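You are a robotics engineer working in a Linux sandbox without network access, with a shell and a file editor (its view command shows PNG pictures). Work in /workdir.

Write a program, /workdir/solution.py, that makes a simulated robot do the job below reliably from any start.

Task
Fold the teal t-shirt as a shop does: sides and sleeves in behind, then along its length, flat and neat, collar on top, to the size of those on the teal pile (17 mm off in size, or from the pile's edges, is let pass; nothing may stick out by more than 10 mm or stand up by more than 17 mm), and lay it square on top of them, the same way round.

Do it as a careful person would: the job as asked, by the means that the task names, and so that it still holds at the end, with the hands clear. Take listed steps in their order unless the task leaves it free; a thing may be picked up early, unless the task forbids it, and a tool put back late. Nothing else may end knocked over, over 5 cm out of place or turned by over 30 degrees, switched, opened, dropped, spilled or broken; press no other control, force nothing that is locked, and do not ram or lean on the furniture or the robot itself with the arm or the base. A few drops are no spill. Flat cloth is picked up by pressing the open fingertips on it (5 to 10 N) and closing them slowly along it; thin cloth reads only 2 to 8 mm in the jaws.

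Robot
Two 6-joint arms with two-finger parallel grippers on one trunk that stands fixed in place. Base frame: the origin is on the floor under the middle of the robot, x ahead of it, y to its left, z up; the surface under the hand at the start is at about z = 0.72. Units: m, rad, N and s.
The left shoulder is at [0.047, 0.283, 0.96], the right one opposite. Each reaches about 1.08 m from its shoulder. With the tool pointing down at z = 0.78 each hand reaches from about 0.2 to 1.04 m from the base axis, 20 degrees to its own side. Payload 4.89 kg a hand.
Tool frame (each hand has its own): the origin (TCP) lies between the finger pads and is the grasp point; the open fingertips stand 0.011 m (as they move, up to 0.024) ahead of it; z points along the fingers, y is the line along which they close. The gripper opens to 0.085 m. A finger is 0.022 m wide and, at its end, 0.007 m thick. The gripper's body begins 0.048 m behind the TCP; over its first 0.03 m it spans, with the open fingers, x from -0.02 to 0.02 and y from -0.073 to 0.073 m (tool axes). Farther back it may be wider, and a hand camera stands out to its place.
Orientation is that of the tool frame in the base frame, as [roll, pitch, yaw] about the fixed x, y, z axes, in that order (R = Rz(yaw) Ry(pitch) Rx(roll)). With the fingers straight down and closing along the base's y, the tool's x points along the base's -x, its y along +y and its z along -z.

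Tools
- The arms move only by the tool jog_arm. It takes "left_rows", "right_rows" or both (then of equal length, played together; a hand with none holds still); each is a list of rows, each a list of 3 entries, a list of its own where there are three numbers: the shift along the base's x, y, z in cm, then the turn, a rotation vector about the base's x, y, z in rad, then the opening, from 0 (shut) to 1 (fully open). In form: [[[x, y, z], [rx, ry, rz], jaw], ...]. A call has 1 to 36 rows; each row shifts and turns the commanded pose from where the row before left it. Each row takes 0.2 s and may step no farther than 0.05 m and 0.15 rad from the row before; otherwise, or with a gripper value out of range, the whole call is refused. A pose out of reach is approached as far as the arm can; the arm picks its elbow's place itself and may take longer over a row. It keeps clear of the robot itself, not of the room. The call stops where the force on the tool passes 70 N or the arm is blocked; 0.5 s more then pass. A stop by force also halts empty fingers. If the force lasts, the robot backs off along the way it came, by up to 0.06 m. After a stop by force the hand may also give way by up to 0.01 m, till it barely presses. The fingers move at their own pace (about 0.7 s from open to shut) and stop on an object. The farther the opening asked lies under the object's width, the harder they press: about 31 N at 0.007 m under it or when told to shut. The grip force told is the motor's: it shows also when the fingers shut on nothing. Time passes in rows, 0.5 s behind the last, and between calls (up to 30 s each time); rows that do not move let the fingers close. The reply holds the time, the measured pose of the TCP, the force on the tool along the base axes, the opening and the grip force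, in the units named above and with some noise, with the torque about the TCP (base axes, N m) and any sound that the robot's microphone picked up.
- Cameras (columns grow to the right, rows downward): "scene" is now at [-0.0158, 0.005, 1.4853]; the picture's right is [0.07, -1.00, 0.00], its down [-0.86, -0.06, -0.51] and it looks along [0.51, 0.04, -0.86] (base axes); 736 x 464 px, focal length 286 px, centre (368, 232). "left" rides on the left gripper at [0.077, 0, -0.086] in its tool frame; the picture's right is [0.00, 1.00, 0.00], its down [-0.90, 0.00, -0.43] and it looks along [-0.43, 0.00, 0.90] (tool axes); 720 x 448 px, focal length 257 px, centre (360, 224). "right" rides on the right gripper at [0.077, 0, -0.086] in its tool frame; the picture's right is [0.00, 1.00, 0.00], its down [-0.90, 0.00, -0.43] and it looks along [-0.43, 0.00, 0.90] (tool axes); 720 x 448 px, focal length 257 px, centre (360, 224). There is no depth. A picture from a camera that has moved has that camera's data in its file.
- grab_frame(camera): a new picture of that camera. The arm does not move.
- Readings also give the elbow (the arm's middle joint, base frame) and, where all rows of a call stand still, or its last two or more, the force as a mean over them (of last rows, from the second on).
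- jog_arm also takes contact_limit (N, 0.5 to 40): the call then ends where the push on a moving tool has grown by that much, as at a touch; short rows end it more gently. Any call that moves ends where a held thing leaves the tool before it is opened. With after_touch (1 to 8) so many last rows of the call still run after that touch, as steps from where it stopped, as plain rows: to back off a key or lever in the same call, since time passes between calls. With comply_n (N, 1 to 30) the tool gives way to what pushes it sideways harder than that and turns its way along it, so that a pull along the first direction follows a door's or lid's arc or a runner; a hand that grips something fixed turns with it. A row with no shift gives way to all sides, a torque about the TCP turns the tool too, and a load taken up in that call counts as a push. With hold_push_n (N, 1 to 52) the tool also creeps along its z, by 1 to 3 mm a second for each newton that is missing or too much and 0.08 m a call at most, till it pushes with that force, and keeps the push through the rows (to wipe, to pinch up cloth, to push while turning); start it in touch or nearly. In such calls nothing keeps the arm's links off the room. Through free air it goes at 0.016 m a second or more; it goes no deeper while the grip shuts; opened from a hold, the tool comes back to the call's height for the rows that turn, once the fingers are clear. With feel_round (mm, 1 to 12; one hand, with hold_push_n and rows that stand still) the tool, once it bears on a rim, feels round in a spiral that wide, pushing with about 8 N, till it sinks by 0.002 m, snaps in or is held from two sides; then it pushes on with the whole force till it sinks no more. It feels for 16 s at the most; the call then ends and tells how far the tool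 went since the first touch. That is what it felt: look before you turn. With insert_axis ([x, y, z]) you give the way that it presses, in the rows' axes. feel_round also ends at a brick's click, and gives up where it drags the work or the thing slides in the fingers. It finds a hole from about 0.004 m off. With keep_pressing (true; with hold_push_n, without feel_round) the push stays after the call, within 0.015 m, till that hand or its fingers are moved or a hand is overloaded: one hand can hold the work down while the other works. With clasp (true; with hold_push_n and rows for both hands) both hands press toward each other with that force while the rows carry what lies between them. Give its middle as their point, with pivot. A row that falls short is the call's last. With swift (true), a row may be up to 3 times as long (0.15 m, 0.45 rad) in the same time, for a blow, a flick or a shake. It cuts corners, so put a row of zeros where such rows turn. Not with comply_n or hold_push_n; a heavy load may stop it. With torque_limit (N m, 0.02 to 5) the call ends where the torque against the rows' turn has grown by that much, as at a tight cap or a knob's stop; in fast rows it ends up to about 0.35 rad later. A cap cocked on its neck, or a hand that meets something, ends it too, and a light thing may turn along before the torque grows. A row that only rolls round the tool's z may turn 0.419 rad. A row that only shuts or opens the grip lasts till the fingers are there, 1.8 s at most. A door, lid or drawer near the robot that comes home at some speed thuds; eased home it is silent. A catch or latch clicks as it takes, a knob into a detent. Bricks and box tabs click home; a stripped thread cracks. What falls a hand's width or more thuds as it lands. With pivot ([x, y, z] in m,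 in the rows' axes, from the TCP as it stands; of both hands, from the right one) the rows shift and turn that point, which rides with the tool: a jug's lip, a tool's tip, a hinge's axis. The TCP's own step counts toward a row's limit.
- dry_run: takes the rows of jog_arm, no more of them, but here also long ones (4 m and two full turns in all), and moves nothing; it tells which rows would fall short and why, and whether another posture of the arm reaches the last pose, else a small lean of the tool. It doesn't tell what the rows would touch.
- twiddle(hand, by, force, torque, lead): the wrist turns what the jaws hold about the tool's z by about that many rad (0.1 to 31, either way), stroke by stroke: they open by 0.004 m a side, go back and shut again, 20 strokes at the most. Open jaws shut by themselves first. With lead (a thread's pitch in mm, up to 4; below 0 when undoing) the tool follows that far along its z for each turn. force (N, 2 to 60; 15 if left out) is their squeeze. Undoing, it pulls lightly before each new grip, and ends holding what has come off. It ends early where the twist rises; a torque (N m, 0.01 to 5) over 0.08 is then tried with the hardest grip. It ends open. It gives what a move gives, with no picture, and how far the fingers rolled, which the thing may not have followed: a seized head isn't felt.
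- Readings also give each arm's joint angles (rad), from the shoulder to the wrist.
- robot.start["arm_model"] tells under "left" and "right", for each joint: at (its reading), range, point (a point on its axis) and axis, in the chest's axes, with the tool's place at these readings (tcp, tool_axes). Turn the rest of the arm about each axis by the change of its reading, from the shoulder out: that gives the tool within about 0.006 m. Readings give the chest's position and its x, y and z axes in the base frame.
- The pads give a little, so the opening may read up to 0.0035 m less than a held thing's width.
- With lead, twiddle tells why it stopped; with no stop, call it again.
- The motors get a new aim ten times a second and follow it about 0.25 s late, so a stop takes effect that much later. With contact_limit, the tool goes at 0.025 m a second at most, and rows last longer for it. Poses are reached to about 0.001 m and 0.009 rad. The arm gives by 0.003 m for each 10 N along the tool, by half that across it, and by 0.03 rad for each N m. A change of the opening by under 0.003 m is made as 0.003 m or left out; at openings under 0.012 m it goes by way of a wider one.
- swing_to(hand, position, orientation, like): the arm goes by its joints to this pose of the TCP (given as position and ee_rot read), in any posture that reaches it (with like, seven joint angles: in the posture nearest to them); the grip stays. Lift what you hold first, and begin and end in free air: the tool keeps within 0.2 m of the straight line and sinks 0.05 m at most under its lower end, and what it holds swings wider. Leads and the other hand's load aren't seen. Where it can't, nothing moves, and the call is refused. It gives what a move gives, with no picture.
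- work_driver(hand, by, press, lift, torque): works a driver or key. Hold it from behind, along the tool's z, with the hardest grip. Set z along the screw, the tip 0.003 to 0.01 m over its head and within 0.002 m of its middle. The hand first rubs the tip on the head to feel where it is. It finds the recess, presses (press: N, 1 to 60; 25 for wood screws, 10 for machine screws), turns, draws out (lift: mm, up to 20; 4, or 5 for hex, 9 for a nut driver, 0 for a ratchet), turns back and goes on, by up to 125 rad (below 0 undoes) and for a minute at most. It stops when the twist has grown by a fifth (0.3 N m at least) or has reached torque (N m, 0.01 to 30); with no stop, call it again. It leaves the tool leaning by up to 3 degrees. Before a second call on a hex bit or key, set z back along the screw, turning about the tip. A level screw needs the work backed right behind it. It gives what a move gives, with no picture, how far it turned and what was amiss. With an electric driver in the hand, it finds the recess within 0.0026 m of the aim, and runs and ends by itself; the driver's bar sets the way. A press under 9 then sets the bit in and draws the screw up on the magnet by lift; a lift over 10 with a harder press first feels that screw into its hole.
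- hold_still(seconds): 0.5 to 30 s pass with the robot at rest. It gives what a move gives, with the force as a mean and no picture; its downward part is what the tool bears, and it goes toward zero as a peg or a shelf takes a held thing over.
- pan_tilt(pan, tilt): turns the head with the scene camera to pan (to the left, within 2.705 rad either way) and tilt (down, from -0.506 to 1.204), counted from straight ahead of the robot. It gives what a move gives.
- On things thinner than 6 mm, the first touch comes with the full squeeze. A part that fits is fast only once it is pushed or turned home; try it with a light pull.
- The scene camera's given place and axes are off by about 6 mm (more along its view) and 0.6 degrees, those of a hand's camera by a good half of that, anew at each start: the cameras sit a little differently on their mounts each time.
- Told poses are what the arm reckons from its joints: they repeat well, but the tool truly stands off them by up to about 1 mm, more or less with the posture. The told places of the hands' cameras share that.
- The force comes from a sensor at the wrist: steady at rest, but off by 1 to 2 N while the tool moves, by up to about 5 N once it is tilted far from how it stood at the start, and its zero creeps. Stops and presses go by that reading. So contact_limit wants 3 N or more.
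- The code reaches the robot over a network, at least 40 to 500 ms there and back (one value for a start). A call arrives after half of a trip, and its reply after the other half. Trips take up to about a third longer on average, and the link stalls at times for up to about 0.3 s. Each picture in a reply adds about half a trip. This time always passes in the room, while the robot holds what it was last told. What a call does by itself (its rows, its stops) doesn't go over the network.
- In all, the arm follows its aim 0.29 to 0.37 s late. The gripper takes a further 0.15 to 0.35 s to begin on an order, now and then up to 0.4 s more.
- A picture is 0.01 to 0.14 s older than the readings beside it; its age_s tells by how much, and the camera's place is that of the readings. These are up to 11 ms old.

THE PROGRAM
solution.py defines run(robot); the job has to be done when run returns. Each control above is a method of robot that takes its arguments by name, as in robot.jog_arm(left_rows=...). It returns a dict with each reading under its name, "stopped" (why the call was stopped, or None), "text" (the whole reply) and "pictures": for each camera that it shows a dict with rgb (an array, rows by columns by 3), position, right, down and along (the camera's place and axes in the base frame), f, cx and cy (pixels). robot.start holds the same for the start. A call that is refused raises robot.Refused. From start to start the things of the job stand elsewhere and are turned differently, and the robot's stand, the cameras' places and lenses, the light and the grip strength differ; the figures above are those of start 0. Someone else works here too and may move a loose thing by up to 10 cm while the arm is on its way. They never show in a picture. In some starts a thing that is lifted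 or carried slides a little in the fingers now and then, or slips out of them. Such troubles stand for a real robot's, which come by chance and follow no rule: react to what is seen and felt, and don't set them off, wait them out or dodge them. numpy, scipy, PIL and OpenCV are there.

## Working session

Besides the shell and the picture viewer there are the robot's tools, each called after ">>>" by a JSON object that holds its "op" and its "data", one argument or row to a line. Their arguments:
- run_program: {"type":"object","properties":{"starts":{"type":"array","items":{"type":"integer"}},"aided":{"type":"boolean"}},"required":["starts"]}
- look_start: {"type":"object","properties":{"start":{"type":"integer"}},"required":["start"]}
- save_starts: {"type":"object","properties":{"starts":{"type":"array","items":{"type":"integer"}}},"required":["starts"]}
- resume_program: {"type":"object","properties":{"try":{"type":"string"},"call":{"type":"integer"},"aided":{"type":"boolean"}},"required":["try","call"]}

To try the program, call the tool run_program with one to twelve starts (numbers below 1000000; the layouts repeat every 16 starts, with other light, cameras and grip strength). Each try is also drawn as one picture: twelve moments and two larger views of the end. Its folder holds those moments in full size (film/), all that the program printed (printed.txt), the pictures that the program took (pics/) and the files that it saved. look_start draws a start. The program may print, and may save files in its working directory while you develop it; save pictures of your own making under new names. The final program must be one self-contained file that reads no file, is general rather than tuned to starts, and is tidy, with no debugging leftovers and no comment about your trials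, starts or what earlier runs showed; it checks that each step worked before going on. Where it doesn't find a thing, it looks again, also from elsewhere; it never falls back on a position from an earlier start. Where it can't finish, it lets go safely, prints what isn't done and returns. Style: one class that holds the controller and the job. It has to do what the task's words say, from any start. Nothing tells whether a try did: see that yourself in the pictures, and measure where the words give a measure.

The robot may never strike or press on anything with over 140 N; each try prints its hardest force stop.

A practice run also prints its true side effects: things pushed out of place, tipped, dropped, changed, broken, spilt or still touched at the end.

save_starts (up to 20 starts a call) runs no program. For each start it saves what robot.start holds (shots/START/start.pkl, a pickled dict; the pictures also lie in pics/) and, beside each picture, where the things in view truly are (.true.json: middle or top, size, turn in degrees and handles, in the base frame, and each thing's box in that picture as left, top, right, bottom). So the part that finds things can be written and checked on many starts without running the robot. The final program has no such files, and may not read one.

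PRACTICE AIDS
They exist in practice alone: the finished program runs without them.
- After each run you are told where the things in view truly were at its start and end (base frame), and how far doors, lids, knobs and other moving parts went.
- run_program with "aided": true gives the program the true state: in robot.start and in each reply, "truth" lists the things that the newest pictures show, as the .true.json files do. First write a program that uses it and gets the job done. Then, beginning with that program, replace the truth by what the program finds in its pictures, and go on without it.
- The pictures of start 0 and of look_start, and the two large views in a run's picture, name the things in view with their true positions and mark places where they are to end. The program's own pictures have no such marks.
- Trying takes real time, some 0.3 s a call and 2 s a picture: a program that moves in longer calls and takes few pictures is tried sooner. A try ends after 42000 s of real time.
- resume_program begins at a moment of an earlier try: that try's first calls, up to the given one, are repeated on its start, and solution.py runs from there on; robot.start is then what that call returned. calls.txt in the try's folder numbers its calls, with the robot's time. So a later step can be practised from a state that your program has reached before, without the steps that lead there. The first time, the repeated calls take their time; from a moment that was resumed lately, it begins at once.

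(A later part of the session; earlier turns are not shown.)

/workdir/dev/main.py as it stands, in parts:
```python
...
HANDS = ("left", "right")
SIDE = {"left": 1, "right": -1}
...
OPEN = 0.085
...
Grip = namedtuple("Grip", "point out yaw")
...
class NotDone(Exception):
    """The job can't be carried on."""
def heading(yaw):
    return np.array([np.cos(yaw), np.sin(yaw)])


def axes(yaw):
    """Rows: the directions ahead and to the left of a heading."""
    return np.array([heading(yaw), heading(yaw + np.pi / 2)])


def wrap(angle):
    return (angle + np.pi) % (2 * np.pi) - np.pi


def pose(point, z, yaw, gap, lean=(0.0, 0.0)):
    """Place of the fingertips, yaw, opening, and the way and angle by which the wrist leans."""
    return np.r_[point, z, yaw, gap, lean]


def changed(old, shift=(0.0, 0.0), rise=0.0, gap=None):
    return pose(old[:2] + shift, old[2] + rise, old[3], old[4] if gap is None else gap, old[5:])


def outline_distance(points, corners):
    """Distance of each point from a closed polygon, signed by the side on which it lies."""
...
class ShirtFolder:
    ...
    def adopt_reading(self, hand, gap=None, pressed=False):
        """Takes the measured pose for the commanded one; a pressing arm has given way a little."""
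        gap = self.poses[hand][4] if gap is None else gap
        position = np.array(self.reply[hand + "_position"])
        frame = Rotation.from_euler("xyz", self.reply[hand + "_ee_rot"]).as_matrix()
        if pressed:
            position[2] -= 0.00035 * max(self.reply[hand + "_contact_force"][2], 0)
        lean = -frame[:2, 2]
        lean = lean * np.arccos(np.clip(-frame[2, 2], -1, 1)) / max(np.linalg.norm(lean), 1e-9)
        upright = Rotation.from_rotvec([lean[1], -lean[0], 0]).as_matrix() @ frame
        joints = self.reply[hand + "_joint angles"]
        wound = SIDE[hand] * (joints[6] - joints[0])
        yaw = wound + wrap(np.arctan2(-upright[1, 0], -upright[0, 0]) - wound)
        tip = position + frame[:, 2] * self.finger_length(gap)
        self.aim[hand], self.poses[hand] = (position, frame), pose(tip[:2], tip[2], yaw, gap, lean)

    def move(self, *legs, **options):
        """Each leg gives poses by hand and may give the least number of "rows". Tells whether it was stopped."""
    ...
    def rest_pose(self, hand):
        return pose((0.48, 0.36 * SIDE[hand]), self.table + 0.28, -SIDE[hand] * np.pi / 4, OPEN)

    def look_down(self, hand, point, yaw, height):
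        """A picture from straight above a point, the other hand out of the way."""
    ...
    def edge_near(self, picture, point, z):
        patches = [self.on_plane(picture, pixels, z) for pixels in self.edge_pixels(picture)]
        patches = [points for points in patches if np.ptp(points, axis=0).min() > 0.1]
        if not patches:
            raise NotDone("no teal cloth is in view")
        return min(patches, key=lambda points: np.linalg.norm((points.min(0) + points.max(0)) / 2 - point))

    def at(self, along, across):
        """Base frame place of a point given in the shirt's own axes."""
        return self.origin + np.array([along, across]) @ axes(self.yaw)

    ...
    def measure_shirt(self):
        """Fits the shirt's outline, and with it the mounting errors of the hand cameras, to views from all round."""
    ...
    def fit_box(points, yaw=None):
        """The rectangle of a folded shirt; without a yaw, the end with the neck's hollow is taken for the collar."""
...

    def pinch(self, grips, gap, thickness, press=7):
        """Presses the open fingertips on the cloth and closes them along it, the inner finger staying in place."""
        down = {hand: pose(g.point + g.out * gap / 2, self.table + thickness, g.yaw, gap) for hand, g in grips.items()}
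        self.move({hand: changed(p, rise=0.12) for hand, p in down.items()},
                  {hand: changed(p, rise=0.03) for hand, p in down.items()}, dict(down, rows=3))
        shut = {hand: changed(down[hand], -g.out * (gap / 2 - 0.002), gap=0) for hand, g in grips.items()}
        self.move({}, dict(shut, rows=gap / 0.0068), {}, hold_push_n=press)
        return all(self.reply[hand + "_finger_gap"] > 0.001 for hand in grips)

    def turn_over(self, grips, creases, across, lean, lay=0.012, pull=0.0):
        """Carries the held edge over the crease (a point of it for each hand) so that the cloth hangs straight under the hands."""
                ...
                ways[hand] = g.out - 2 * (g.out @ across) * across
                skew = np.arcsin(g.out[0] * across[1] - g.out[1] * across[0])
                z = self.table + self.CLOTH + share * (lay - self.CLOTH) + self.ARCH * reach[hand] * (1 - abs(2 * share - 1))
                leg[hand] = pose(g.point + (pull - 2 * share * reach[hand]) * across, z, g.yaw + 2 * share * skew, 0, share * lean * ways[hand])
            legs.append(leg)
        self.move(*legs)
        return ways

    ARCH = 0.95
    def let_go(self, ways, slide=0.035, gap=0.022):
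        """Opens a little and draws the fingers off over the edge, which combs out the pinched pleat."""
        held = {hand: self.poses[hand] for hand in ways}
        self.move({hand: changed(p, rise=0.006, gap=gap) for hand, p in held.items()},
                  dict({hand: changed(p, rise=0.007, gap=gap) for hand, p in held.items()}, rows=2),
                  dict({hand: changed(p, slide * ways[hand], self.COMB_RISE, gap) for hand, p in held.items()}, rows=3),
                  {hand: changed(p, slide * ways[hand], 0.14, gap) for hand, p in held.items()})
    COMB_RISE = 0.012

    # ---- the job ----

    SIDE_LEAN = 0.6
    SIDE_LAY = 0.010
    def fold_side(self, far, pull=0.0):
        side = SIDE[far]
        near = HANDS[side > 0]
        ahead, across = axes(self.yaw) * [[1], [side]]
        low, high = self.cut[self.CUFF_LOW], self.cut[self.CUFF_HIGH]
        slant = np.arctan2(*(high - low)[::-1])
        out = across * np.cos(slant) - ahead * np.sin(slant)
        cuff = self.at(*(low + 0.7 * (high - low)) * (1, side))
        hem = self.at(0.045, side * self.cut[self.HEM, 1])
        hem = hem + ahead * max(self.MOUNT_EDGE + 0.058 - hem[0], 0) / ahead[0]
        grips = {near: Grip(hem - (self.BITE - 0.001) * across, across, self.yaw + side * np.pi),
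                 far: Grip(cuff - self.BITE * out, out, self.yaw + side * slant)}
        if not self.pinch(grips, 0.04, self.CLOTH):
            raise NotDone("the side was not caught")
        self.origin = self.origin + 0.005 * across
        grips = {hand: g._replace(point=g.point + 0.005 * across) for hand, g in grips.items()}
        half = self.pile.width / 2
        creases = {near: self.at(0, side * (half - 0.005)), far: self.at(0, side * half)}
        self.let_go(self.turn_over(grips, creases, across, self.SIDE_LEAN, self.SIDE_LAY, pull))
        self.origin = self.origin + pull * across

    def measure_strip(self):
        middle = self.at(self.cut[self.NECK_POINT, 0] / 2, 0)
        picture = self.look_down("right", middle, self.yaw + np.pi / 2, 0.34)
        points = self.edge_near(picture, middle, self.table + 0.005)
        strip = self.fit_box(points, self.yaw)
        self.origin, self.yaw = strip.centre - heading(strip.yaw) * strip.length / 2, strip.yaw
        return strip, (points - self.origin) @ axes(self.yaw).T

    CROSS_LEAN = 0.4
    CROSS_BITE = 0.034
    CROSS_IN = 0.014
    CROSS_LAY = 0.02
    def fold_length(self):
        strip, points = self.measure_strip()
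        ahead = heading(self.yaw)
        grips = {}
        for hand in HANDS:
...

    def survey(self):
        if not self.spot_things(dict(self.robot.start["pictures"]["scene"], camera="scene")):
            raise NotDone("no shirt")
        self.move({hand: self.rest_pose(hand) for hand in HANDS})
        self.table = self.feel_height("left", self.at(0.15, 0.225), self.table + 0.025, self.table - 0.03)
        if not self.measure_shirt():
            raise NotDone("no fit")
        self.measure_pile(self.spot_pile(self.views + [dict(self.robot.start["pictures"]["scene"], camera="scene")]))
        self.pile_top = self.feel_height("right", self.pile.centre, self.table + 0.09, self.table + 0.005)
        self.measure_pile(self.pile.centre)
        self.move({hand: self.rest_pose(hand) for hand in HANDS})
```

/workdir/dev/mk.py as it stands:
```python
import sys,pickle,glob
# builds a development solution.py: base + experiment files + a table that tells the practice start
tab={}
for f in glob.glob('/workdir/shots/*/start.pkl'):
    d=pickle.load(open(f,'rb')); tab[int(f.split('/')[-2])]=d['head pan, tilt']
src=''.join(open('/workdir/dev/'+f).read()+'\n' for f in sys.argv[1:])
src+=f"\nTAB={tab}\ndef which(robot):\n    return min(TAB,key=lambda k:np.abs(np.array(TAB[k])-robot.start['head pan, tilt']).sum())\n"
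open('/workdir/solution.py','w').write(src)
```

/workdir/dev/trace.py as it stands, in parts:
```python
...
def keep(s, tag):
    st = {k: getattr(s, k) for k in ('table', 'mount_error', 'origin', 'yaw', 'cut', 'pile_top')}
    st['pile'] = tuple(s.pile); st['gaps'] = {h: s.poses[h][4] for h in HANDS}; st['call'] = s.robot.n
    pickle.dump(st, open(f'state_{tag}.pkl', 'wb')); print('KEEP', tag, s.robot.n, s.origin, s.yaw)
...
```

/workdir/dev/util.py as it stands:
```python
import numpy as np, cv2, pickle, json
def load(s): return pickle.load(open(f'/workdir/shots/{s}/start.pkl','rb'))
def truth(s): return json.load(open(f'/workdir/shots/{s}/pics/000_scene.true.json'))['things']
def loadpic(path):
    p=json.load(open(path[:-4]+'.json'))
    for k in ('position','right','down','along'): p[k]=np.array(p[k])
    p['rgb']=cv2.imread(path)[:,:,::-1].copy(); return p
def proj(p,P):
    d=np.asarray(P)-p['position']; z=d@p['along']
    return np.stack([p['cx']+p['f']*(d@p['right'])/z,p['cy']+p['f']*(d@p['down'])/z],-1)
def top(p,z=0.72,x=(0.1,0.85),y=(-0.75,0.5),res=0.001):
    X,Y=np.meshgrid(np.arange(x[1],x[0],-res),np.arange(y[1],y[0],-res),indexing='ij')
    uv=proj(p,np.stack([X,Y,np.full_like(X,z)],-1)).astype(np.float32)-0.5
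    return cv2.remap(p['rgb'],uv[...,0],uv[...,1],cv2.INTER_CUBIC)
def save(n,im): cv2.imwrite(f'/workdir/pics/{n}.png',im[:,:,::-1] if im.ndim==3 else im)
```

```bash
cd /workdir; cut -c1-200 runs/007_start7/printed.txt | grep -v TRUE
```

```text
PAR {}
#1 jog_arm experiment/survey t=2.6 real=2  | l [0.4797, 0.3599, 1.0109] F[0.1, -0.3, -0.1] g0.0852 0.1 | r [0.4799, -0.3597, 1.0113] F[-0.2, -0.7, -0.2] g0.0852 0.0
#2 jog_arm survey/feel_height t=5.6 real=6  | l [0.4243, 0.2497, 0.7689] F[0.0, -0.4, 0.7] g0.03 0.1
#3 jog_arm survey/feel_height t=8.9 real=9 stopped in row 13 (left hand): the force on the tool changed by as much as was asked; the commanded pose now lies on the row's line, as far along as the tool
#4 jog_arm survey/feel_height t=10.4 real=10  | l [0.4233, 0.2486, 0.8678] F[-0.2, 0.1, -0.4] g0.03 0.0
#5 jog_arm survey/measure_shirt t=13.4 real=13  | l [0.4566, 0.1796, 1.0817] F[-0.5, 0.2, 0.4] g0.0852 0.0 | r [0.4569, -0.1386, 1.081] F[-0.6, -0.8, 0.3] g0.0852 0.0
#6 grab_frame survey/measure_shirt t=None real=14 
#7 grab_frame survey/measure_shirt t=None real=15 
#8 jog_arm survey/measure_shirt t=19.6 real=19  | l [0.527, 0.17, 1.0412] F[-0.9, 0.0, 0.5] g0.0852 0.0 | r [0.5266, -0.1288, 1.0412] F[0.3, 0.1, 0.0] g0.0852 0.1
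#9 grab_frame survey/measure_shirt t=None real=20 
#10 grab_frame survey/measure_shirt t=None real=21 
#11 jog_arm survey/measure_shirt t=23.9 real=24  | l [0.4868, 0.1598, 0.921] F[-0.1, 0.1, 0.2] g0.0852 0.1 | r [0.4872, -0.1188, 0.9217] F[-0.5, 0.0, 0.1] g0.0852 0.0
#12 grab_frame survey/measure_shirt t=None real=25 
#13 grab_frame survey/measure_shirt t=None real=26 
#14 jog_arm measure_pile/look_down t=29.8 real=31  | l [0.4798, 0.3598, 1.011] F[0.2, -0.2, 0.5] g0.0852 0.0 | r [0.5718, -0.467, 1.0912] F[0.0, -0.5, -0.3] g0.0852 0.1
#15 grab_frame measure_pile/look_down t=None real=32 
#16 jog_arm measure_pile/look_down t=31.9 real=33  | l [0.4805, 0.3597, 1.0111] F[-0.6, 0.1, 0.3] g0.0852 0.0 | r [0.5084, -0.4468, 1.0903] F[-0.4, -0.2, -0.1] g0.0852 0.1
#17 grab_frame measure_pile/look_down t=None real=34 
#18 jog_arm survey/feel_height t=35.2 real=36  | r [0.4612, -0.4471, 0.834] F[-1.3, 0.1, 0.3] g0.03 0.0
#19 jog_arm survey/feel_height t=40.4 real=40 stopped in row 22 (right hand): the force on the tool changed by as much as was asked; the commanded pose now lies on the row's line, as far along as the 
#20 jog_arm survey/feel_height t=42.1 real=42  | r [0.4608, -0.4473, 0.934] F[-0.3, -0.3, -0.3] g0.0304 0.1
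#21 jog_arm measure_pile/look_down t=44.5 real=44  | l [0.4805, 0.3599, 1.0111] F[-0.3, -0.1, 0.0] g0.0852 0.0 | r [0.5083, -0.4469, 1.0914] F[-0.1, -0.2, -0.4] g0.0852 0.1
#22 grab_frame measure_pile/look_down t=None real=44 
#23 jog_arm experiment/survey t=47.2 real=46  | l [0.4792, 0.36, 1.011] F[-0.3, -0.4, 0.0] g0.0852 0.2 | r [0.4807, -0.3598, 1.0113] F[-0.3, -0.7, 0.1] g0.0852 0.0
M 0.7203150108821189 0.7610150108821189 Box(centre=array([ 0.4606, -0.4471]), yaw=np.float64(-0.10869317325447803), length=np.float64(0.22475998406803038), width=np.float64(0.18244188567468655)) [0.  
KEEP survey 23 [0.2442 0.0202] -0.04646306249579249
#24 jog_arm fold_side/pinch t=53.1 real=73  | l [0.5746, 0.2443, 0.7456] F[-0.3, 0.5, 0.7] g0.0404 0.1 | r [0.2971, 0.1754, 0.7456] F[-0.4, -0.3, 0.1] g0.04 0.2
#25 jog_arm fold_side/pinch t=55.6 real=162  | l [0.5832, 0.2288, 0.7463] F[-0.7, 2.2, 6.2] g0.0024 22.1 | r [0.2967, 0.1588, 0.7461] F[-1.1, 1.9, 8.1] g0.004 24.2
#26 jog_arm fold_side/turn_over t=59.0 real=379  | l [0.5653, -0.0402, 0.7497] F[0.8, 1.6, 0.6] g0.0019 21.8 | r [0.2901, 0.0431, 0.7499] F[-1.5, 0.2, 1.1] g0.0032 23.9
#27 jog_arm fold_side/let_go t=61.7 real=441  | l [0.5455, -0.0689, 0.8895] F[0.6, 1.1, -0.7] g0.0221 0.0 | r [0.288, 0.008, 0.8897] F[-0.6, 0.2, 0.9] g0.0223 0.1
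#28 jog_arm experiment/look_down t=66.0 real=443  | l [0.4798, 0.3601, 1.0108] F[-0.7, 0.1, 0.1] g0.0852 0.1 | r [0.4646, 0.0313, 1.0705] F[-0.9, 0.2, 0.0] g0.0852 0.1
#29 grab_frame experiment/look_down t=None real=445 
#30 jog_arm run/experiment t=69.3 real=447  | l [0.48, 0.3596, 1.0109] F[-0.7, -0.4, -0.2] g0.0852 0.2 | r [0.4799, -0.3601, 1.0107] F[-1.1, -0.2, -0.6] g0.0852 0.0
#31 jog_arm fold_side/pinch t=75.5 real=462  | l [0.2821, -0.1337, 0.7454] F[-0.2, 0.4, 0.8] g0.0404 0.2 | r [0.5539, -0.2279, 0.7452] F[-0.3, 0.6, 0.7] g0.0391 0.0
#32 jog_arm fold_side/pinch t=78.0 real=547  | l [0.2827, -0.1173, 0.7461] F[-0.5, -1.9, 7.1] g0.004 22.2 | r [0.5644, -0.2131, 0.7459] F[-2.0, -1.5, 7.0] g0.0024 22.5
#33 jog_arm fold_side/turn_over t=81.3 real=686  | l [0.2876, -0.002, 0.7499] F[-2.0, -1.4, 1.7] g0.0036 21.7 | r [0.5695, 0.0551, 0.7491] F[-0.8, -0.4, 0.9] g0.0024 23.0
#34 jog_arm fold_side/let_go t=84.2 real=761  | l [0.2889, 0.0333, 0.8892] F[-1.3, -0.5, 1.0] g0.0216 0.1 | r [0.5518, 0.0864, 0.8896] F[-0.3, 0.9, -0.2] g0.0223 0.1
KEEP strip 34 [0.2442 0.0202] -0.04646306249579249
#35 jog_arm run/experiment t=89.1 real=764  | l [0.4797, 0.3618, 1.0106] F[0.0, 0.5, 0.3] g0.0852 0.1 | r [0.4788, -0.36, 1.0104] F[0.0, -0.2, -0.4] g0.0852 0.0
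#36 jog_arm measure_strip/look_down t=92.4 real=766  | l [0.4796, 0.3617, 1.0106] F[0.0, 0.3, 0.5] g0.0852 0.1 | r [0.4714, 0.0571, 1.0699] F[-0.7, 0.1, 0.4] g0.0852 0.1
#37 grab_frame measure_strip/look_down t=None real=767 
#38 jog_arm fold_length/pinch t=97.0 real=780  | l [0.6656, 0.0842, 0.7471] F[-0.2, 0.3, 1.6] g0.046 0.9 | r [0.658, -0.0678, 0.7469] F[-0.4, -0.2, 0.9] g0.046 0.1
#39 jog_arm fold_length/pinch t=99.7 real=867  | l [0.6452, 0.0846, 0.7483] F[1.5, -0.8, 6.1] g0.0032 21.9 | r [0.6393, -0.0664, 0.7478] F[1.9, -0.2, 7.1] g0.0065 3.8
#40 jog_arm fold_length/turn_over t=103.8 real=998  | l [0.3055, 0.0928, 0.7622] F[-0.4, -0.1, 1.1] g0.0032 21.9 | r [0.3049, -0.0613, 0.762] F[-0.7, 1.3, 1.2] g0.0036 23.8
#41 jog_arm fold_length/let_go t=106.5 real=1057  | l [0.2691, 0.0941, 0.9014] F[-1.4, -0.3, -0.1] g0.026 0.0 | r [0.2692, -0.0616, 0.9012] F[-1.8, 0.8, -0.7] g0.0256 0.1
#42 jog_arm measure_packet/look_down t=109.7 real=1063  | l [0.4794, 0.3611, 1.0101] F[-0.6, -0.2, 0.3] g0.0852 0.0 | r [0.3834, 0.0617, 1.0298] F[-0.4, 0.5, -0.3] g0.0848 0.1
#43 grab_frame measure_packet/look_down t=None real=1064 
M packet Box(centre=array([0.3604, 0.0119]), yaw=np.float64(3.083634581845038), length=np.float64(0.23145639573990717), width=np.float64(0.14841572975983397))
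KEEP packet 43 [0.2716 0.0174] -0.020696855899142275
#44 jog_arm run/experiment t=113.2 real=1066  | l [0.4805, 0.3596, 1.0119] F[-1.0, 0.0, 0.0] g0.0852 0.0 | r [0.4799, -0.3593, 1.0112] F[-1.0, -0.1, 0.1] g0.0848 0.1
#45 grab_frame run/experiment t=None real=1066 
                                                                                                                                                                                                        
```

```bash
cd /workdir/dev; cat > tv.py <<'EOF'
# tv.py runprefix cols res half_x half_y spec...   spec = function name in printed.txt (and :index); top views of those pictures
import sys,glob,re
from util import *
import main
pre,cols,res,hx,hy=sys.argv[1],int(sys.argv[2]),float(sys.argv[3]),float(sys.argv[4]),float(sys.argv[5])
ims=[]
ds=sorted(sum([glob.glob(f'/workdir/runs/{p}' + ('' if 'start' in p else '*')) for p in pre.split(',')],[]),key=lambda d:(d.split('_')[0],int(re.findall(r'start(\d+)',d)[0])))
for spec in sys.argv[6:]:
  name,idx,z=(spec.split(':')+['0.73'])[:3]
  for d in ds:
    L=[l for l in open(d+'/printed.txt') if ' grab_frame ' in l]; F=[f for f in sorted(glob.glob(d+'/pics/*.png'))][-len(L):]
    m=[f for l,f in zip(L,F) if name in l]
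    shape=(int(round(2*hx/res)),int(round(2*hy/res)),3)
    try: p=loadpic(m[int(idx)])
    except Exception: ims.append(np.zeros(shape,np.uint8)); continue
    c=p['position']; im=top(p,float(z),(c[0]-hx-res,c[0]+hx),(c[1]-hy-res,c[1]+hy),res)[:shape[0],:shape[1]].copy()
    g=np.median(im[shape[0]//3:2*shape[0]//3,shape[1]//3:2*shape[1]//3,1]); im=np.clip(im*(150/max(g,60)),0,255).astype(np.uint8)
    cv2.putText(im,d.split('/')[-1].replace('_start',' '),(3,14),0,0.5,(0,0,0),1); ims.append(im)
while len(ims)%cols: ims.append(ims[0]*0)
save('t',np.vstack([np.hstack(ims[i:i+cols]) for i in range(0,len(ims),cols)]))
EOF
python3 tv.py 007 8 0.0012 0.25 0.135 measure_strip:0; cp ../pics/t.png ../pics/t2.png; python3 tv.py 007 4 0.0008 0.16 0.15 measure_packet:0; cd ..; for s in 7 23 39 55 71 87 103 119; do grep -E "PAR|M packet" runs/007_start$s/printed.txt | cut -c1-200; grep -E "fold_length/(pinch|turn)" runs/007_start$s/printed.txt | tail -2 | cut -c1-200;  grep TRUE runs/007_start$s/printed.txt | tail -3 | grep -o "'top_z': [0-9.]*" | tr '\n' ' '; echo; done
```

```text
PAR {}
M packet Box(centre=array([0.3604, 0.0119]), yaw=np.float64(3.083634581845038), length=np.float64(0.23145639573990717), width=np.float64(0.14841572975983397))
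#39 jog_arm fold_length/pinch t=99.7 real=867  | l [0.6452, 0.0846, 0.7483] F[1.5, -0.8, 6.1] g0.0032 21.9 | r [0.6393, -0.0664, 0.7478] F[1.9, -0.2, 7.1] g0.0065 3.8
#40 jog_arm fold_length/turn_over t=103.8 real=998  | l [0.3055, 0.0928, 0.7622] F[-0.4, -0.1, 1.1] g0.0032 21.9 | r [0.3049, -0.0613, 0.762] F[-0.7, 1.3, 1.2] g0.0036 23.8
'top_z': 0.744 'top_z': 0.759 'top_z': 0.759 
PAR {'CROSS_LEAN': 0.0}
M packet Box(centre=array([0.3386, 0.0159]), yaw=np.float64(3.1308114103540685), length=np.float64(0.22009002238664455), width=np.float64(0.17688840399197409))
#39 jog_arm fold_length/pinch t=112.9 real=1102  | l [0.6449, 0.0816, 0.7488] F[2.5, 0.4, 6.8] g0.0041 23.4 | r [0.6421, -0.0629, 0.748] F[4.0, 0.6, 7.5] g0.0022 25.7
#40 jog_arm fold_length/turn_over t=117.5 real=1185  | l [0.2827, 0.0889, 0.7641] F[1.3, -0.5, 1.5] g0.0037 23.4 | r [0.2812, -0.0575, 0.7644] F[0.6, 1.0, 1.2] g0.0022 25.1
'top_z': 0.751 'top_z': 0.763 'top_z': 0.763 
PAR {'CROSS_LEAN': 0.7}
M packet Box(centre=array([0.3896, 0.0195]), yaw=np.float64(3.095922697158847), length=np.float64(0.23087988562834966), width=np.float64(0.16880181440347447))
#39 jog_arm fold_length/pinch t=96.5 real=981  | l [0.6457, 0.0859, 0.7475] F[2.0, -0.4, 6.9] g0.0036 28.3 | r [0.6412, -0.0603, 0.7484] F[1.8, 0.6, 6.4] g0.0021 27.6
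#40 jog_arm fold_length/turn_over t=101.4 real=1098  | l [0.3249, 0.0922, 0.7573] F[-0.4, -0.2, 2.6] g0.0032 27.8 | r [0.3228, -0.0554, 0.7573] F[-1.1, 0.7, -1.3] g0.0021 27.8
'top_z': 0.744 'top_z': 0.757 'top_z': 0.757 
PAR {'CROSS_BITE': 0.028}
    s.fold_length(); print('M packet', s.measure_packet()[0]); keep(s, 'packet')
#38 jog_arm fold_length/pinch t=105.6 real=1026  | l [0.6709, 0.0731, 0.7482] F[-0.3, 0.5, 1.6] g0.0403 0.1 | r [0.6578, -0.0753, 0.7479] F[0.2, -1.4, 1.0] g0.04 0.5
#39 jog_arm fold_length/pinch t=108.8 real=1091  | l [0.6545, 0.0738, 0.7487] F[1.7, 0.7, 6.1] g0.0029 25.9 | r [0.6404, -0.0745, 0.7476] F[-0.4, -0.8, 7.3] g0.0 21.4
'top_z': 0.728 'top_z': 0.74 'top_z': 0.749 
PAR {'CROSS_BITE': 0.04, 'ARCH': 0.8}
M packet Box(centre=array([0.3559, 0.0138]), yaw=np.float64(3.091577692700902), length=np.float64(0.2275218360919814), width=np.float64(0.14810250725745205))
#39 jog_arm fold_length/pinch t=106.3 real=934  | l [0.645, 0.0785, 0.7483] F[2.3, -0.3, 7.6] g0.0072 6.2 | r [0.6315, -0.0707, 0.7482] F[-0.6, 1.3, 6.8] g0.004 21.0
#40 jog_arm fold_length/turn_over t=110.5 real=1050  | l [0.3086, 0.0974, 0.7615] F[-0.4, -0.8, 1.3] g0.0068 5.2 | r [0.3052, -0.054, 0.7613] F[1.0, 0.3, 2.2] g0.004 20.3
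'top_z': 0.742 'top_z': 0.762 'top_z': 0.762 
PAR {'SIDE_LEAN': 0.3, 'COMB_RISE': 0.005}
M packet Box(centre=array([0.3634, 0.0151]), yaw=np.float64(3.049909492366969), length=np.float64(0.23851169405335326), width=np.float64(0.1426296815023489))
#39 jog_arm fold_length/pinch t=91.7 real=801  | l [0.6504, 0.0773, 0.748] F[3.3, -0.7, 7.9] g0.0069 3.5 | r [0.6416, -0.0694, 0.7477] F[1.6, 1.2, 6.5] g0.0026 17.8
#40 jog_arm fold_length/turn_over t=95.6 real=938  | l [0.3082, 0.093, 0.7625] F[1.6, -0.4, 3.3] g0.004 23.7 | r [0.3046, -0.0546, 0.7617] F[-0.5, 2.2, 1.3] g0.0026 17.9
'top_z': 0.745 'top_z': 0.758 'top_z': 0.758 
PAR {'SIDE_LEAN': 0.9, 'ARCH': 0.8}
M packet Box(centre=array([0.3561, 0.0177]), yaw=np.float64(-3.10730434096088), length=np.float64(0.21974935977711885), width=np.float64(0.14321513791827511))
#39 jog_arm fold_length/pinch t=102.1 real=1028  | l [0.639, 0.0916, 0.7483] F[3.0, -0.9, 8.0] g0.0077 7.0 | r [0.6369, -0.0513, 0.7481] F[1.9, -0.6, 8.2] g0.0064 17.9
#40 jog_arm fold_length/turn_over t=106.2 real=1115  | l [0.3044, 0.093, 0.7622] F[0.9, -0.8, 1.8] g0.0045 36.5 | r [0.3056, -0.051, 0.7613] F[0.6, 0.4, 0.9] g0.0048 36.8
'top_z': 0.747 'top_z': 0.757 'top_z': 0.757 
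PAR {'COMB_RISE': 0.005, 'CROSS_LAY': 0.016}
M packet Box(centre=array([0.3623, 0.014 ]), yaw=np.float64(-3.104987349069546), length=np.float64(0.2283089316212392), width=np.float64(0.14455480865308462))
#39 jog_arm fold_length/pinch t=110.6 real=879  | l [0.6402, 0.0944, 0.7485] F[2.0, -0.3, 6.9] g0.0023 36.1 | r [0.6416, -0.055, 0.7479] F[1.5, -0.4, 8.8] g0.004 7.1
#40 jog_arm fold_length/turn_over t=115.0 real=1013  | l [0.3041, 0.0887, 0.758] F[0.9, -1.0, 2.7] g0.0023 37.0 | r [0.3067, -0.0613, 0.758] F[2.5, 0.8, 0.6] g0.004 6.7
'top_z': 0.745 'top_z': 0.758 'top_z': 0.758 
```

View /workdir/pics/t2.png

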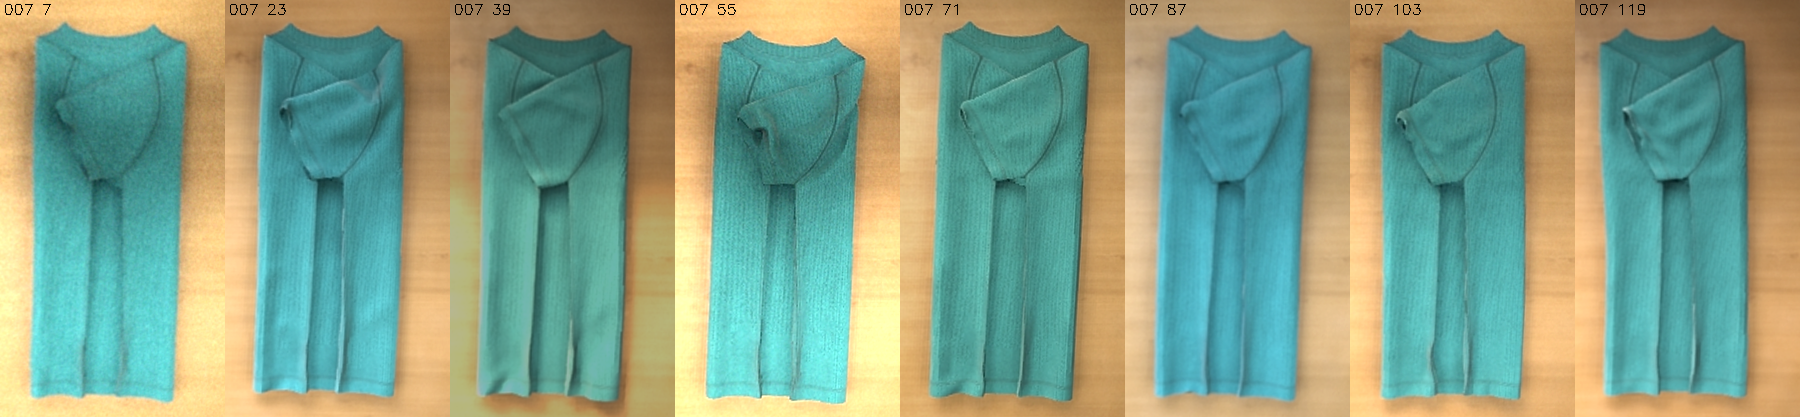

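View /workdir/pics/t.png

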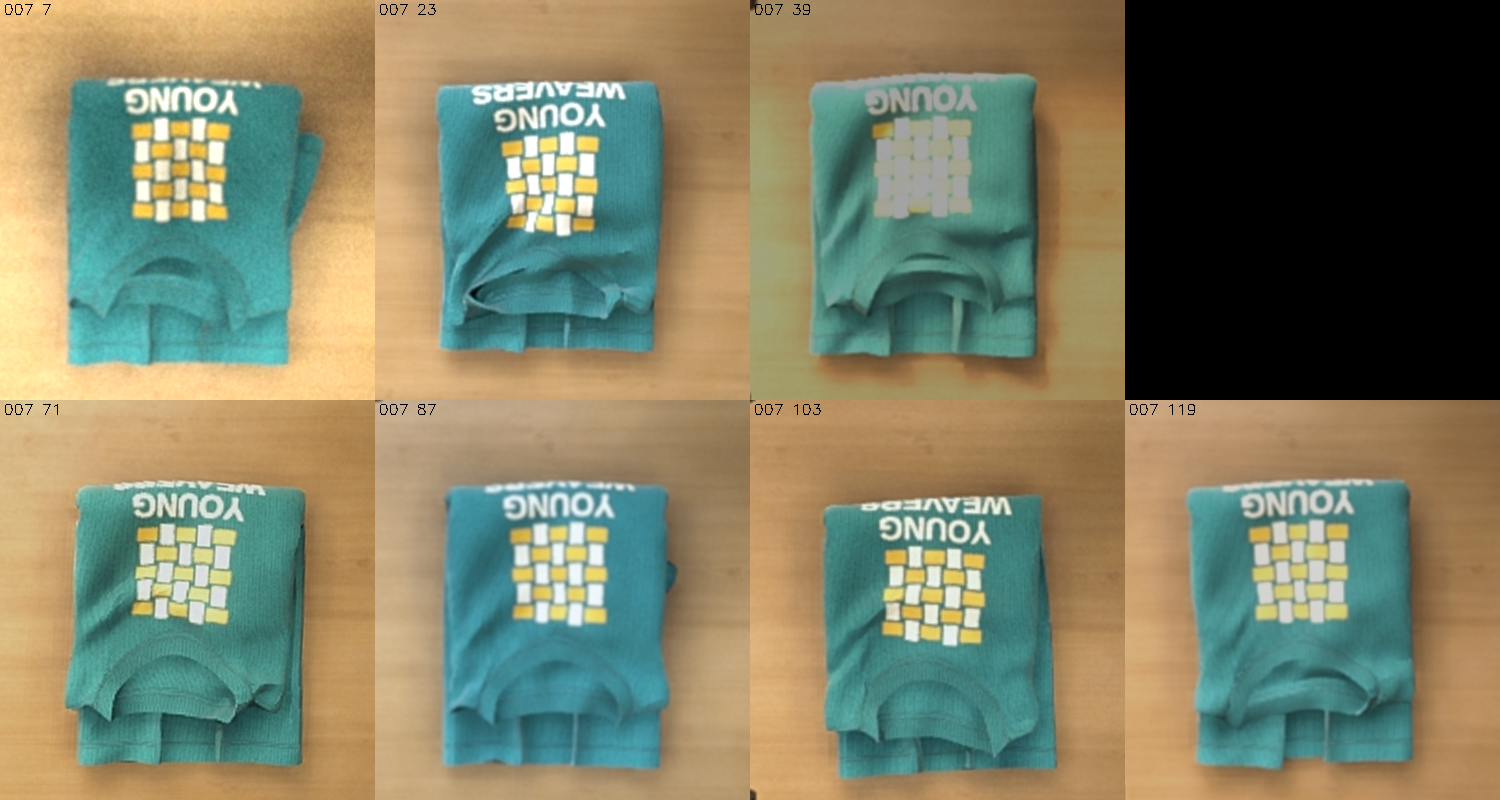

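```bash
cd /workdir/dev && python3 - <<'EOF'
s=open('main.py').read()
s=s.replace('''        return min(patches, key=lambda points: np.linalg.norm((points.min(0) + points.max(0)) / 2 - point))
''','''        points = min(patches, key=lambda points: np.linalg.norm((points.min(0) + points.max(0)) / 2 - point))
        hull = cv2.convexHull(points.astype(np.float32))[:, 0]
        return points[np.abs(outline_distance(points, hull)) < 0.022]
''')
s=s.replace("ARCH = 0.95","ARCH = 0.8").replace("SIDE_LEAN = 0.6","SIDE_LEAN = 0.75").replace("side * (half - 0.005)), far: self.at(0, side * half)}","side * (half - 0.003)), far: self.at(0, side * (half + 0.005))}")
a=s.index("    CROSS_LEAN = 0.4"); b=s.index("    def survey")
s=s[:a]+'''    def make_room(self):
        """Slides the shirt away from the robot's mount where the hands would not get at its hem."""
        ahead = heading(self.yaw)
        shift = (self.MOUNT_EDGE + 0.075 - min(self.at(0, v)[0] for v in (-0.07, 0.07))) / ahead[0]
        if shift < 0.005:
            return
        down = {hand: pose(self.at(self.cut[self.SHOULDER, 0] - 0.025, 0.11 * SIDE[hand]), self.table + self.CLOTH, self.yaw, 0.04) for hand in HANDS}
        self.move({hand: changed(p, rise=0.12) for hand, p in down.items()},
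                  {hand: changed(p, rise=0.03) for hand, p in down.items()}, dict(down, rows=3))
        self.move({}, dict({hand: changed(p, shift * ahead) for hand, p in down.items()}, rows=shift / 0.015), hold_push_n=4)
        self.move({hand: changed(self.poses[hand], rise=0.14) for hand in HANDS}, {hand: self.rest_pose(hand) for hand in HANDS})
        self.origin = self.origin + shift * ahead
        print('M expected', self.origin, self.yaw)
        self.measure_shirt()
        print('M got', self.origin, self.yaw)
        self.move({hand: self.rest_pose(hand) for hand in HANDS})

    CROSS_LEAN = 0.75
    CROSS_BITE = 0.032
    CROSS_V = 0.065
    CROSS_LAY = 0.02
    def fold_length(self):
        strip, points = self.measure_strip()
        print('M strip', strip)
        ahead = heading(self.yaw)
        hem = np.median(points[(points[:, 0] < 0.03) & (np.abs(points[:, 1]) < 0.07), 0])
        grips = {hand: Grip(self.at(hem + self.CROSS_BITE, SIDE[hand] * self.CROSS_V), -ahead, self.yaw - SIDE[hand] * np.pi / 2) for hand in HANDS}
        if not self.pinch(grips, self.CROSS_BITE + 0.012, 0.004, tilt=0.06):
            raise NotDone("the hem was not caught")
        crease = self.at(strip.length - self.pile.length + 0.006, 0)
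        self.let_go(self.turn_over(grips, dict.fromkeys(HANDS, crease), -ahead, self.CROSS_LEAN, self.CROSS_LAY), gap=0.026)

    def measure_packet(self, near, yaw, z):
        picture = self.look_down("right", near, np.pi / 2, 0.3)
        points = self.edge_near(picture, near, z)
        return self.fit_box(points, yaw), points

'''+s[b:]
s=s.replace("def pinch(self, grips, gap, thickness, press=7):","def pinch(self, grips, gap, thickness, press=7, tilt=0.0):").replace("self.table + thickness, g.yaw, gap) for","self.table + thickness, g.yaw, gap, tilt * g.out) for")
open('main.py','w').write(s)
EOF
cat > x1.py <<'EOF'
def watch(s, point, z=0.97):
    return pose(point + (0, 0.24), z, -np.pi / 2, OPEN, (0, 0.95))
def carry1(s, box, end, flip, bite, tilt, lean, press=8, extra=0.014):
    ang = {'collar': 0, 'fold': np.pi, 'side': np.pi / 2}[end]
    out = heading(box.yaw + ang); span = box.width if end == 'side' else box.length
    inset = bite + (0.015 if end == 'collar' else 0)
    point = box.centre + out * (span / 2 - inset)
    yaw = wrap(2 * (box.yaw + ang - np.pi / 2 - 0.8)) / 2 + 0.8
    if not s.pinch({'right': Grip(point, out, yaw)}, bite + extra, 0.004 + tilt * 0.02, press, tilt): raise NotDone('not caught')
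    s.picture('right')
    L = span - inset
    top = s.pile_top + L + 0.04
    up = point - out * L * 0.8
    s.move({'right': pose(point - out * L * 0.35, s.table + 0.6 * L, yaw, 0), 'rows': 5}, {'right': pose(up, s.table + L, yaw, 0), 'rows': 4}, {'right': pose(up, top, yaw, 0), 'rows': 3})
    out2 = heading(s.pile.yaw + (-ang if flip else ang))
    turn = wrap(np.arctan2(out2[1], out2[0]) - np.arctan2(out[1], out[0]) + (np.pi if flip else 0) + 1.5) - 1.5
    yaw2 = yaw + turn
    endp = s.pile.centre + out2 * (span / 2 - inset); foot = endp - out2 * (L + 0.005)
    s.picture('scene')
    s.move({'right': pose(foot, top, yaw2, 0), 'left': watch(s, s.pile.centre + (0, 0.1))}, {})
    s.picture('left')
    legs = [{'right': pose(foot, s.pile_top + L + 0.005, yaw2, 0), 'rows': 2}]
    for f in np.linspace(0, 1, 11)[1:]:
        a = f * np.pi / 2
        x = 0.5 * (np.sin(a) + f); z = 0.5 * (np.cos(a) + 1 - f)
        legs.append({'right': pose(foot + (endp - foot) * x, s.pile_top + 0.012 + (L - 0.007) * z, yaw2, 0, f * lean * out2)})
    s.move(*legs); s.picture('left'); s.picture('right')
    s.let_go({'right': out2}, gap=0.03, slide=0.045); s.picture('left')
    print('M final', s.measure_packet(s.pile.centre, s.pile.yaw, s.pile_top)[0], s.pile)
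def flip2(s, box, bite=0.04, tilt=0.12, lean=0.6, v=0.07):
    U, V = axes(box.yaw); inset = bite + 0.014; L = box.length - inset
    grips = {h: Grip(box.centre + U * (box.length / 2 - inset) + V * v * SIDE[h], U, box.yaw - SIDE[h] * np.pi / 2) for h in HANDS}
    if not s.pinch(grips, bite + 0.014, 0.006, 8, tilt): raise NotDone('not caught')
    s.picture('right')
    def leg(du, z, ln, rows): return dict({h: pose(g.point + du * U, s.table + z, g.yaw, 0, -ln * U) for h, g in grips.items()}, rows=rows)
    s.move(leg(-0.03, 0.7 * L, 0, 5), leg(-0.03, L + 0.03, 0, 4))
    s.picture('scene')
    legs = [leg(-0.04, L, 0, 2)]
    for f in np.linspace(0, 1, 11)[1:]:
        a = f * np.pi / 2
        legs.append(leg(-0.04 - (L + 0.02) * 0.5 * (np.sin(a) + f), 0.012 + (L - 0.012) * 0.5 * (np.cos(a) + 1 - f), f * lean, 1))
    s.move(*legs); s.picture('right')
    s.let_go({h: -U for h in HANDS}, gap=0.03, slide=0.045)
    near = box.centre + U * (box.length / 2 - inset - 0.06 - L - inset + box.length / 2)
    return s.measure_packet(near, box.yaw + np.pi, s.table + 0.01)[0]
EOF
cat > e5.py <<'EOF'
def experiment(robot, k):
    s = ShirtFolder(robot)
    mode = {7: ('collar', 0.04, 0.08), 5: ('collar', 0.055, 0.08), 15: ('collar', 0.068, 0.08), 2: ('fold', 0.04, 0.15), 23: ('fold', 0.055, 0.12), 39: ('side', 0.04, 0.15), 55: ('side', 0.055, 0.12),
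            71: ('two', 0.04, 'collar'), 87: ('two', 0.05, 'collar'), 103: ('two', 0.04, 'fold'), 119: ('two', 0.045, 'side')}[k]
    print('PAR', mode)
    s.survey(); keep(s, 'survey')
    s.make_room()
    s.fold_side('left', 0.06 if k == 2 else 0)
    s.move({h: s.rest_pose(h) for h in HANDS})
    s.fold_side('right'); keep(s, 'strip')
    s.move({h: s.rest_pose(h) for h in HANDS})
    s.fold_length(); box = s.measure_packet(s.at(0.34, 0), s.yaw, s.table + 0.008)[0]; print('M packet', box); keep(s, 'packet')
    if mode[0] == 'two':
        box = flip2(s, box, mode[1]); print('M flipped', box); keep(s, 'flipped')
        carry1(s, box, mode[2], False, 0.042, 0.08 if mode[2] == 'collar' else 0.14, 0.3)
    else:
        carry1(s, box, mode[0], True, mode[1], mode[2], 0.8)
EOF
cd ..; python3 dev/mk.py main.py trace.py x1.py e5.py; python3 -c "import solution"
```

```text
(no output)
```

>>> {"op": "run_program", "data": {
  "starts": [7,5,15,2,23,39,55,71,87,103,119],
  "aided": true
}}

```text
start 7: the program ran to its end; ended at 106 s after 38 calls; force stops 0; side effects: class tee is still touched; pressed on wally+ with the arm or base; picture: runs/008_start7/film.png
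truly, at the start (base frame, m): teal t-shirt middle [0.477, 0.01, 0.722], its own corners (two of the hem, then the upper outer ends) [[0.238, -0.146, 0.722], [0.254, 0.187, 0.722], [0.604, 0.256, 0.723], [0.58, -0.248, 0.723]], the middle of its top edge [0.68, 0.0, 0.722], 100% lying open; folded teal t-shirt middle [0.462, -0.446, 0.751], turned -97.0 degrees; folded teal t-shirt middle [0.46, -0.46, 0.73], turned -99.0 degrees
truly, at the end (base frame, m): teal t-shirt middle [0.565, 0.009, 0.737], its own corners (two of the hem, then the upper outer ends) [[0.62, -0.017, 0.797], [0.655, 0.041, 0.787], [0.577, -0.035, 0.73], [0.592, 0.053, 0.73]], the middle of its top edge [0.67, 0.007, 0.722], 27% lying open; folded teal t-shirt middle [0.462, -0.446, 0.751], turned -97.0 degrees

start 5: the program ran to its end; ended at 132 s after 51 calls; force stops 1, the hardest at 70 N; side effects: class tee is still touched; picture: runs/008_start5/film.png
truly, at the start (base frame, m): teal t-shirt middle [0.422, 0.018, 0.722], its own corners (two of the hem, then the upper outer ends) [[0.193, -0.151, 0.722], [0.189, 0.182, 0.722], [0.534, 0.272, 0.723], [0.54, -0.233, 0.723]], the middle of its top edge [0.625, 0.02, 0.722], 100% lying open; folded teal t-shirt middle [0.5, -0.449, 0.751], turned -85.0 degrees; folded teal t-shirt middle [0.502, -0.455, 0.73], turned -88.0 degrees
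truly, at the end (base frame, m): teal t-shirt middle [0.559, 0.022, 0.735], its own corners (two of the hem, then the upper outer ends) [[0.64, -0.011, 0.794], [0.668, 0.061, 0.757], [0.581, -0.027, 0.73], [0.587, 0.073, 0.729]], the middle of its top edge [0.669, 0.026, 0.722], 27% lying open; folded teal t-shirt middle [0.5, -0.449, 0.751], turned -85.0 degrees; folded teal t-shirt middle [0.502, -0.455, 0.73], turned -88.0 degrees

start 15: the program ran to its end; ended at 102 s after 43 calls; force stops 0; side effects: class tee is still touched; picture: runs/008_start15/film.png
truly, at the start (base frame, m): teal t-shirt middle [0.446, -0.1, 0.722], its own corners (two of the hem, then the upper outer ends) [[0.171, -0.177, 0.722], [0.286, 0.136, 0.722], [0.64, 0.097, 0.723], [0.466, -0.376, 0.723]], the middle of its top edge [0.636, -0.17, 0.722], 100% lying open; folded teal t-shirt middle [0.466, -0.547, 0.751], turned -113.0 degrees; folded teal t-shirt middle [0.46, -0.549, 0.73], turned -116.0 degrees
truly, at the end (base frame, m): teal t-shirt middle [0.47, -0.147, 0.724], its own corners (two of the hem, then the upper outer ends) [[0.208, -0.203, 0.722], [0.284, -0.02, 0.742], [0.561, -0.185, 0.738], [0.509, -0.392, 0.722]], the middle of its top edge [0.668, -0.182, 0.722], 80% lying open; folded teal t-shirt middle [0.466, -0.547, 0.751], turned -113.0 degrees; folded teal t-shirt middle [0.46, -0.549, 0.73], turned -116.0 degrees

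start 2: the program ran to its end; ended at 33 s after 19 calls; force stops 0; side effects: none; picture: runs/008_start2/film.png
truly, at the start (base frame, m): teal t-shirt middle [0.482, 0.011, 0.722], its own corners (two of the hem, then the upper outer ends) [[0.275, -0.186, 0.722], [0.23, 0.144, 0.722], [0.562, 0.276, 0.723], [0.63, -0.224, 0.723]], the middle of its top edge [0.683, 0.038, 0.722], 100% lying open; folded teal t-shirt middle [0.337, -0.272, 0.751], turned -88.0 degrees; folded teal t-shirt middle [0.336, -0.28, 0.73], turned -91.0 degrees
truly, at the end (base frame, m): teal t-shirt middle [0.482, 0.011, 0.722], its own corners (two of the hem, then the upper outer ends) [[0.275, -0.186, 0.722], [0.23, 0.144, 0.722], [0.562, 0.276, 0.723], [0.63, -0.224, 0.723]], the middle of its top edge [0.683, 0.038, 0.722], 100% lying open

start 23: the program ran to its end; ended at 147 s after 51 calls; force stops 0; side effects: class tee is still touched; picture: runs/008_start23/film.png
truly, at the start (base frame, m): teal t-shirt middle [0.477, 0.01, 0.722], its own corners (two of the hem, then the upper outer ends) [[0.238, -0.146, 0.722], [0.254, 0.187, 0.722], [0.604, 0.256, 0.723], [0.58, -0.248, 0.723]], the middle of its top edge [0.68, 0.0, 0.722], 100% lying open; folded teal t-shirt middle [0.462, -0.446, 0.751], turned -97.0 degrees; folded teal t-shirt middle [0.46, -0.46, 0.73], turned -99.0 degrees
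truly, at the end (base frame, m): teal t-shirt middle [0.56, 0.018, 0.734], its own corners (two of the hem, then the upper outer ends) [[0.643, -0.018, 0.775], [0.651, 0.054, 0.777], [0.588, -0.03, 0.729], [0.593, 0.065, 0.729]], the middle of its top edge [0.675, 0.022, 0.722], 29% lying open; folded teal t-shirt middle [0.462, -0.446, 0.751], turned -97.0 degrees

start 39: the program ran to its end; ended at 96 s after 36 calls; force stops 0; side effects: class tee is still touched; picture: runs/008_start39/film.png
truly, at the start (base frame, m): teal t-shirt middle [0.477, 0.01, 0.722], its own corners (two of the hem, then the upper outer ends) [[0.238, -0.146, 0.722], [0.254, 0.187, 0.722], [0.604, 0.256, 0.723], [0.58, -0.248, 0.723]], the middle of its top edge [0.68, 0.0, 0.722], 100% lying open; folded teal t-shirt middle [0.462, -0.446, 0.751], turned -97.0 degrees; folded teal t-shirt middle [0.46, -0.46, 0.73], turned -99.0 degrees
truly, at the end (base frame, m): teal t-shirt middle [0.559, 0.014, 0.734], its own corners (two of the hem, then the upper outer ends) [[0.619, -0.017, 0.788], [0.664, 0.061, 0.762], [0.58, -0.024, 0.734], [0.587, 0.067, 0.731]], the middle of its top edge [0.671, 0.008, 0.722], 27% lying open; folded teal t-shirt middle [0.462, -0.446, 0.751], turned -97.0 degrees

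start 55: the program ran to its end; ended at 110 s after 38 calls; force stops 0; side effects: class tee is still touched; picture: runs/008_start55/film.png
truly, at the start (base frame, m): teal t-shirt middle [0.477, 0.01, 0.722], its own corners (two of the hem, then the upper outer ends) [[0.238, -0.146, 0.722], [0.254, 0.187, 0.722], [0.604, 0.256, 0.723], [0.58, -0.248, 0.723]], the middle of its top edge [0.68, 0.0, 0.722], 100% lying open; folded teal t-shirt middle [0.462, -0.446, 0.751], turned -97.0 degrees; folded teal t-shirt middle [0.46, -0.46, 0.73], turned -99.0 degrees
truly, at the end (base frame, m): teal t-shirt middle [0.558, 0.013, 0.734], its own corners (two of the hem, then the upper outer ends) [[0.651, -0.015, 0.77], [0.651, 0.047, 0.77], [0.586, -0.02, 0.733], [0.592, 0.058, 0.73]], the middle of its top edge [0.67, 0.008, 0.722], 28% lying open; folded teal t-shirt middle [0.462, -0.446, 0.751], turned -97.0 degrees; folded teal t-shirt middle [0.46, -0.46, 0.73], turned -99.0 degrees

start 71: the program ran to its end; ended at 111 s after 38 calls; force stops 1, the hardest at 70 N; side effects: class tee is still touched; picture: runs/008_start71/film.png
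truly, at the start (base frame, m): teal t-shirt middle [0.477, 0.01, 0.722], its own corners (two of the hem, then the upper outer ends) [[0.238, -0.146, 0.722], [0.254, 0.187, 0.722], [0.604, 0.256, 0.723], [0.58, -0.248, 0.723]], the middle of its top edge [0.68, 0.0, 0.722], 100% lying open; folded teal t-shirt middle [0.462, -0.446, 0.751], turned -97.0 degrees; folded teal t-shirt middle [0.46, -0.46, 0.73], turned -99.0 degrees
truly, at the end (base frame, m): teal t-shirt middle [0.557, 0.014, 0.734], its own corners (two of the hem, then the upper outer ends) [[0.651, -0.023, 0.767], [0.664, 0.047, 0.761], [0.578, -0.025, 0.733], [0.59, 0.059, 0.729]], the middle of its top edge [0.67, 0.014, 0.722], 28% lying open; folded teal t-shirt middle [0.462, -0.446, 0.751], turned -97.0 degrees

start 87: the program ran to its end; ended at 121 s after 51 calls; force stops 0; side effects: class tee is still touched; picture: runs/008_start87/film.png
truly, at the start (base frame, m): teal t-shirt middle [0.477, 0.01, 0.722], its own corners (two of the hem, then the upper outer ends) [[0.238, -0.146, 0.722], [0.254, 0.187, 0.722], [0.604, 0.256, 0.723], [0.58, -0.248, 0.723]], the middle of its top edge [0.68, 0.0, 0.722], 100% lying open; folded teal t-shirt middle [0.462, -0.446, 0.751], turned -97.0 degrees; folded teal t-shirt middle [0.46, -0.46, 0.73], turned -99.0 degrees
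truly, at the end (base frame, m): teal t-shirt middle [0.561, 0.01, 0.736], its own corners (two of the hem, then the upper outer ends) [[0.639, -0.031, 0.786], [0.659, 0.041, 0.778], [0.589, -0.035, 0.733], [0.591, 0.059, 0.729]], the middle of its top edge [0.675, 0.003, 0.722], 28% lying open; folded teal t-shirt middle [0.462, -0.446, 0.751], turned -97.0 degrees

start 103: the program ran to its end; ended at 106 s after 38 calls; force stops 0; side effects: class tee is still touched; picture: runs/008_start103/film.png
truly, at the start (base frame, m): teal t-shirt middle [0.477, 0.01, 0.722], its own corners (two of the hem, then the upper outer ends) [[0.238, -0.146, 0.722], [0.254, 0.187, 0.722], [0.604, 0.256, 0.723], [0.58, -0.248, 0.723]], the middle of its top edge [0.68, 0.0, 0.722], 100% lying open; folded teal t-shirt middle [0.462, -0.446, 0.751], turned -97.0 degrees; folded teal t-shirt middle [0.46, -0.46, 0.73], turned -99.0 degrees
truly, at the end (base frame, m): teal t-shirt middle [0.568, 0.011, 0.735], its own corners (two of the hem, then the upper outer ends) [[0.65, -0.019, 0.773], [0.671, 0.042, 0.775], [0.581, -0.042, 0.73], [0.596, 0.06, 0.733]], the middle of its top edge [0.676, 0.004, 0.722], 27% lying open; folded teal t-shirt middle [0.462, -0.446, 0.751], turned -97.0 degrees

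start 119: the program ran to its end; ended at 114 s after 38 calls; force stops 1, the hardest at 70 N; side effects: class tee is still touched; picture: runs/008_start119/film.png
truly, at the start (base frame, m): teal t-shirt middle [0.477, 0.01, 0.722], its own corners (two of the hem, then the upper outer ends) [[0.238, -0.146, 0.722], [0.254, 0.187, 0.722], [0.604, 0.256, 0.723], [0.58, -0.248, 0.723]], the middle of its top edge [0.68, 0.0, 0.722], 100% lying open; folded teal t-shirt middle [0.462, -0.446, 0.751], turned -97.0 degrees; folded teal t-shirt middle [0.46, -0.46, 0.73], turned -99.0 degrees
truly, at the end (base frame, m): teal t-shirt middle [0.561, 0.007, 0.735], its own corners (two of the hem, then the upper outer ends) [[0.654, -0.043, 0.773], [0.669, 0.042, 0.765], [0.58, -0.028, 0.735], [0.59, 0.052, 0.729]], the middle of its top edge [0.67, 0.005, 0.722], 27% lying open; folded teal t-shirt middle [0.462, -0.446, 0.751], turned -97.0 degrees
```

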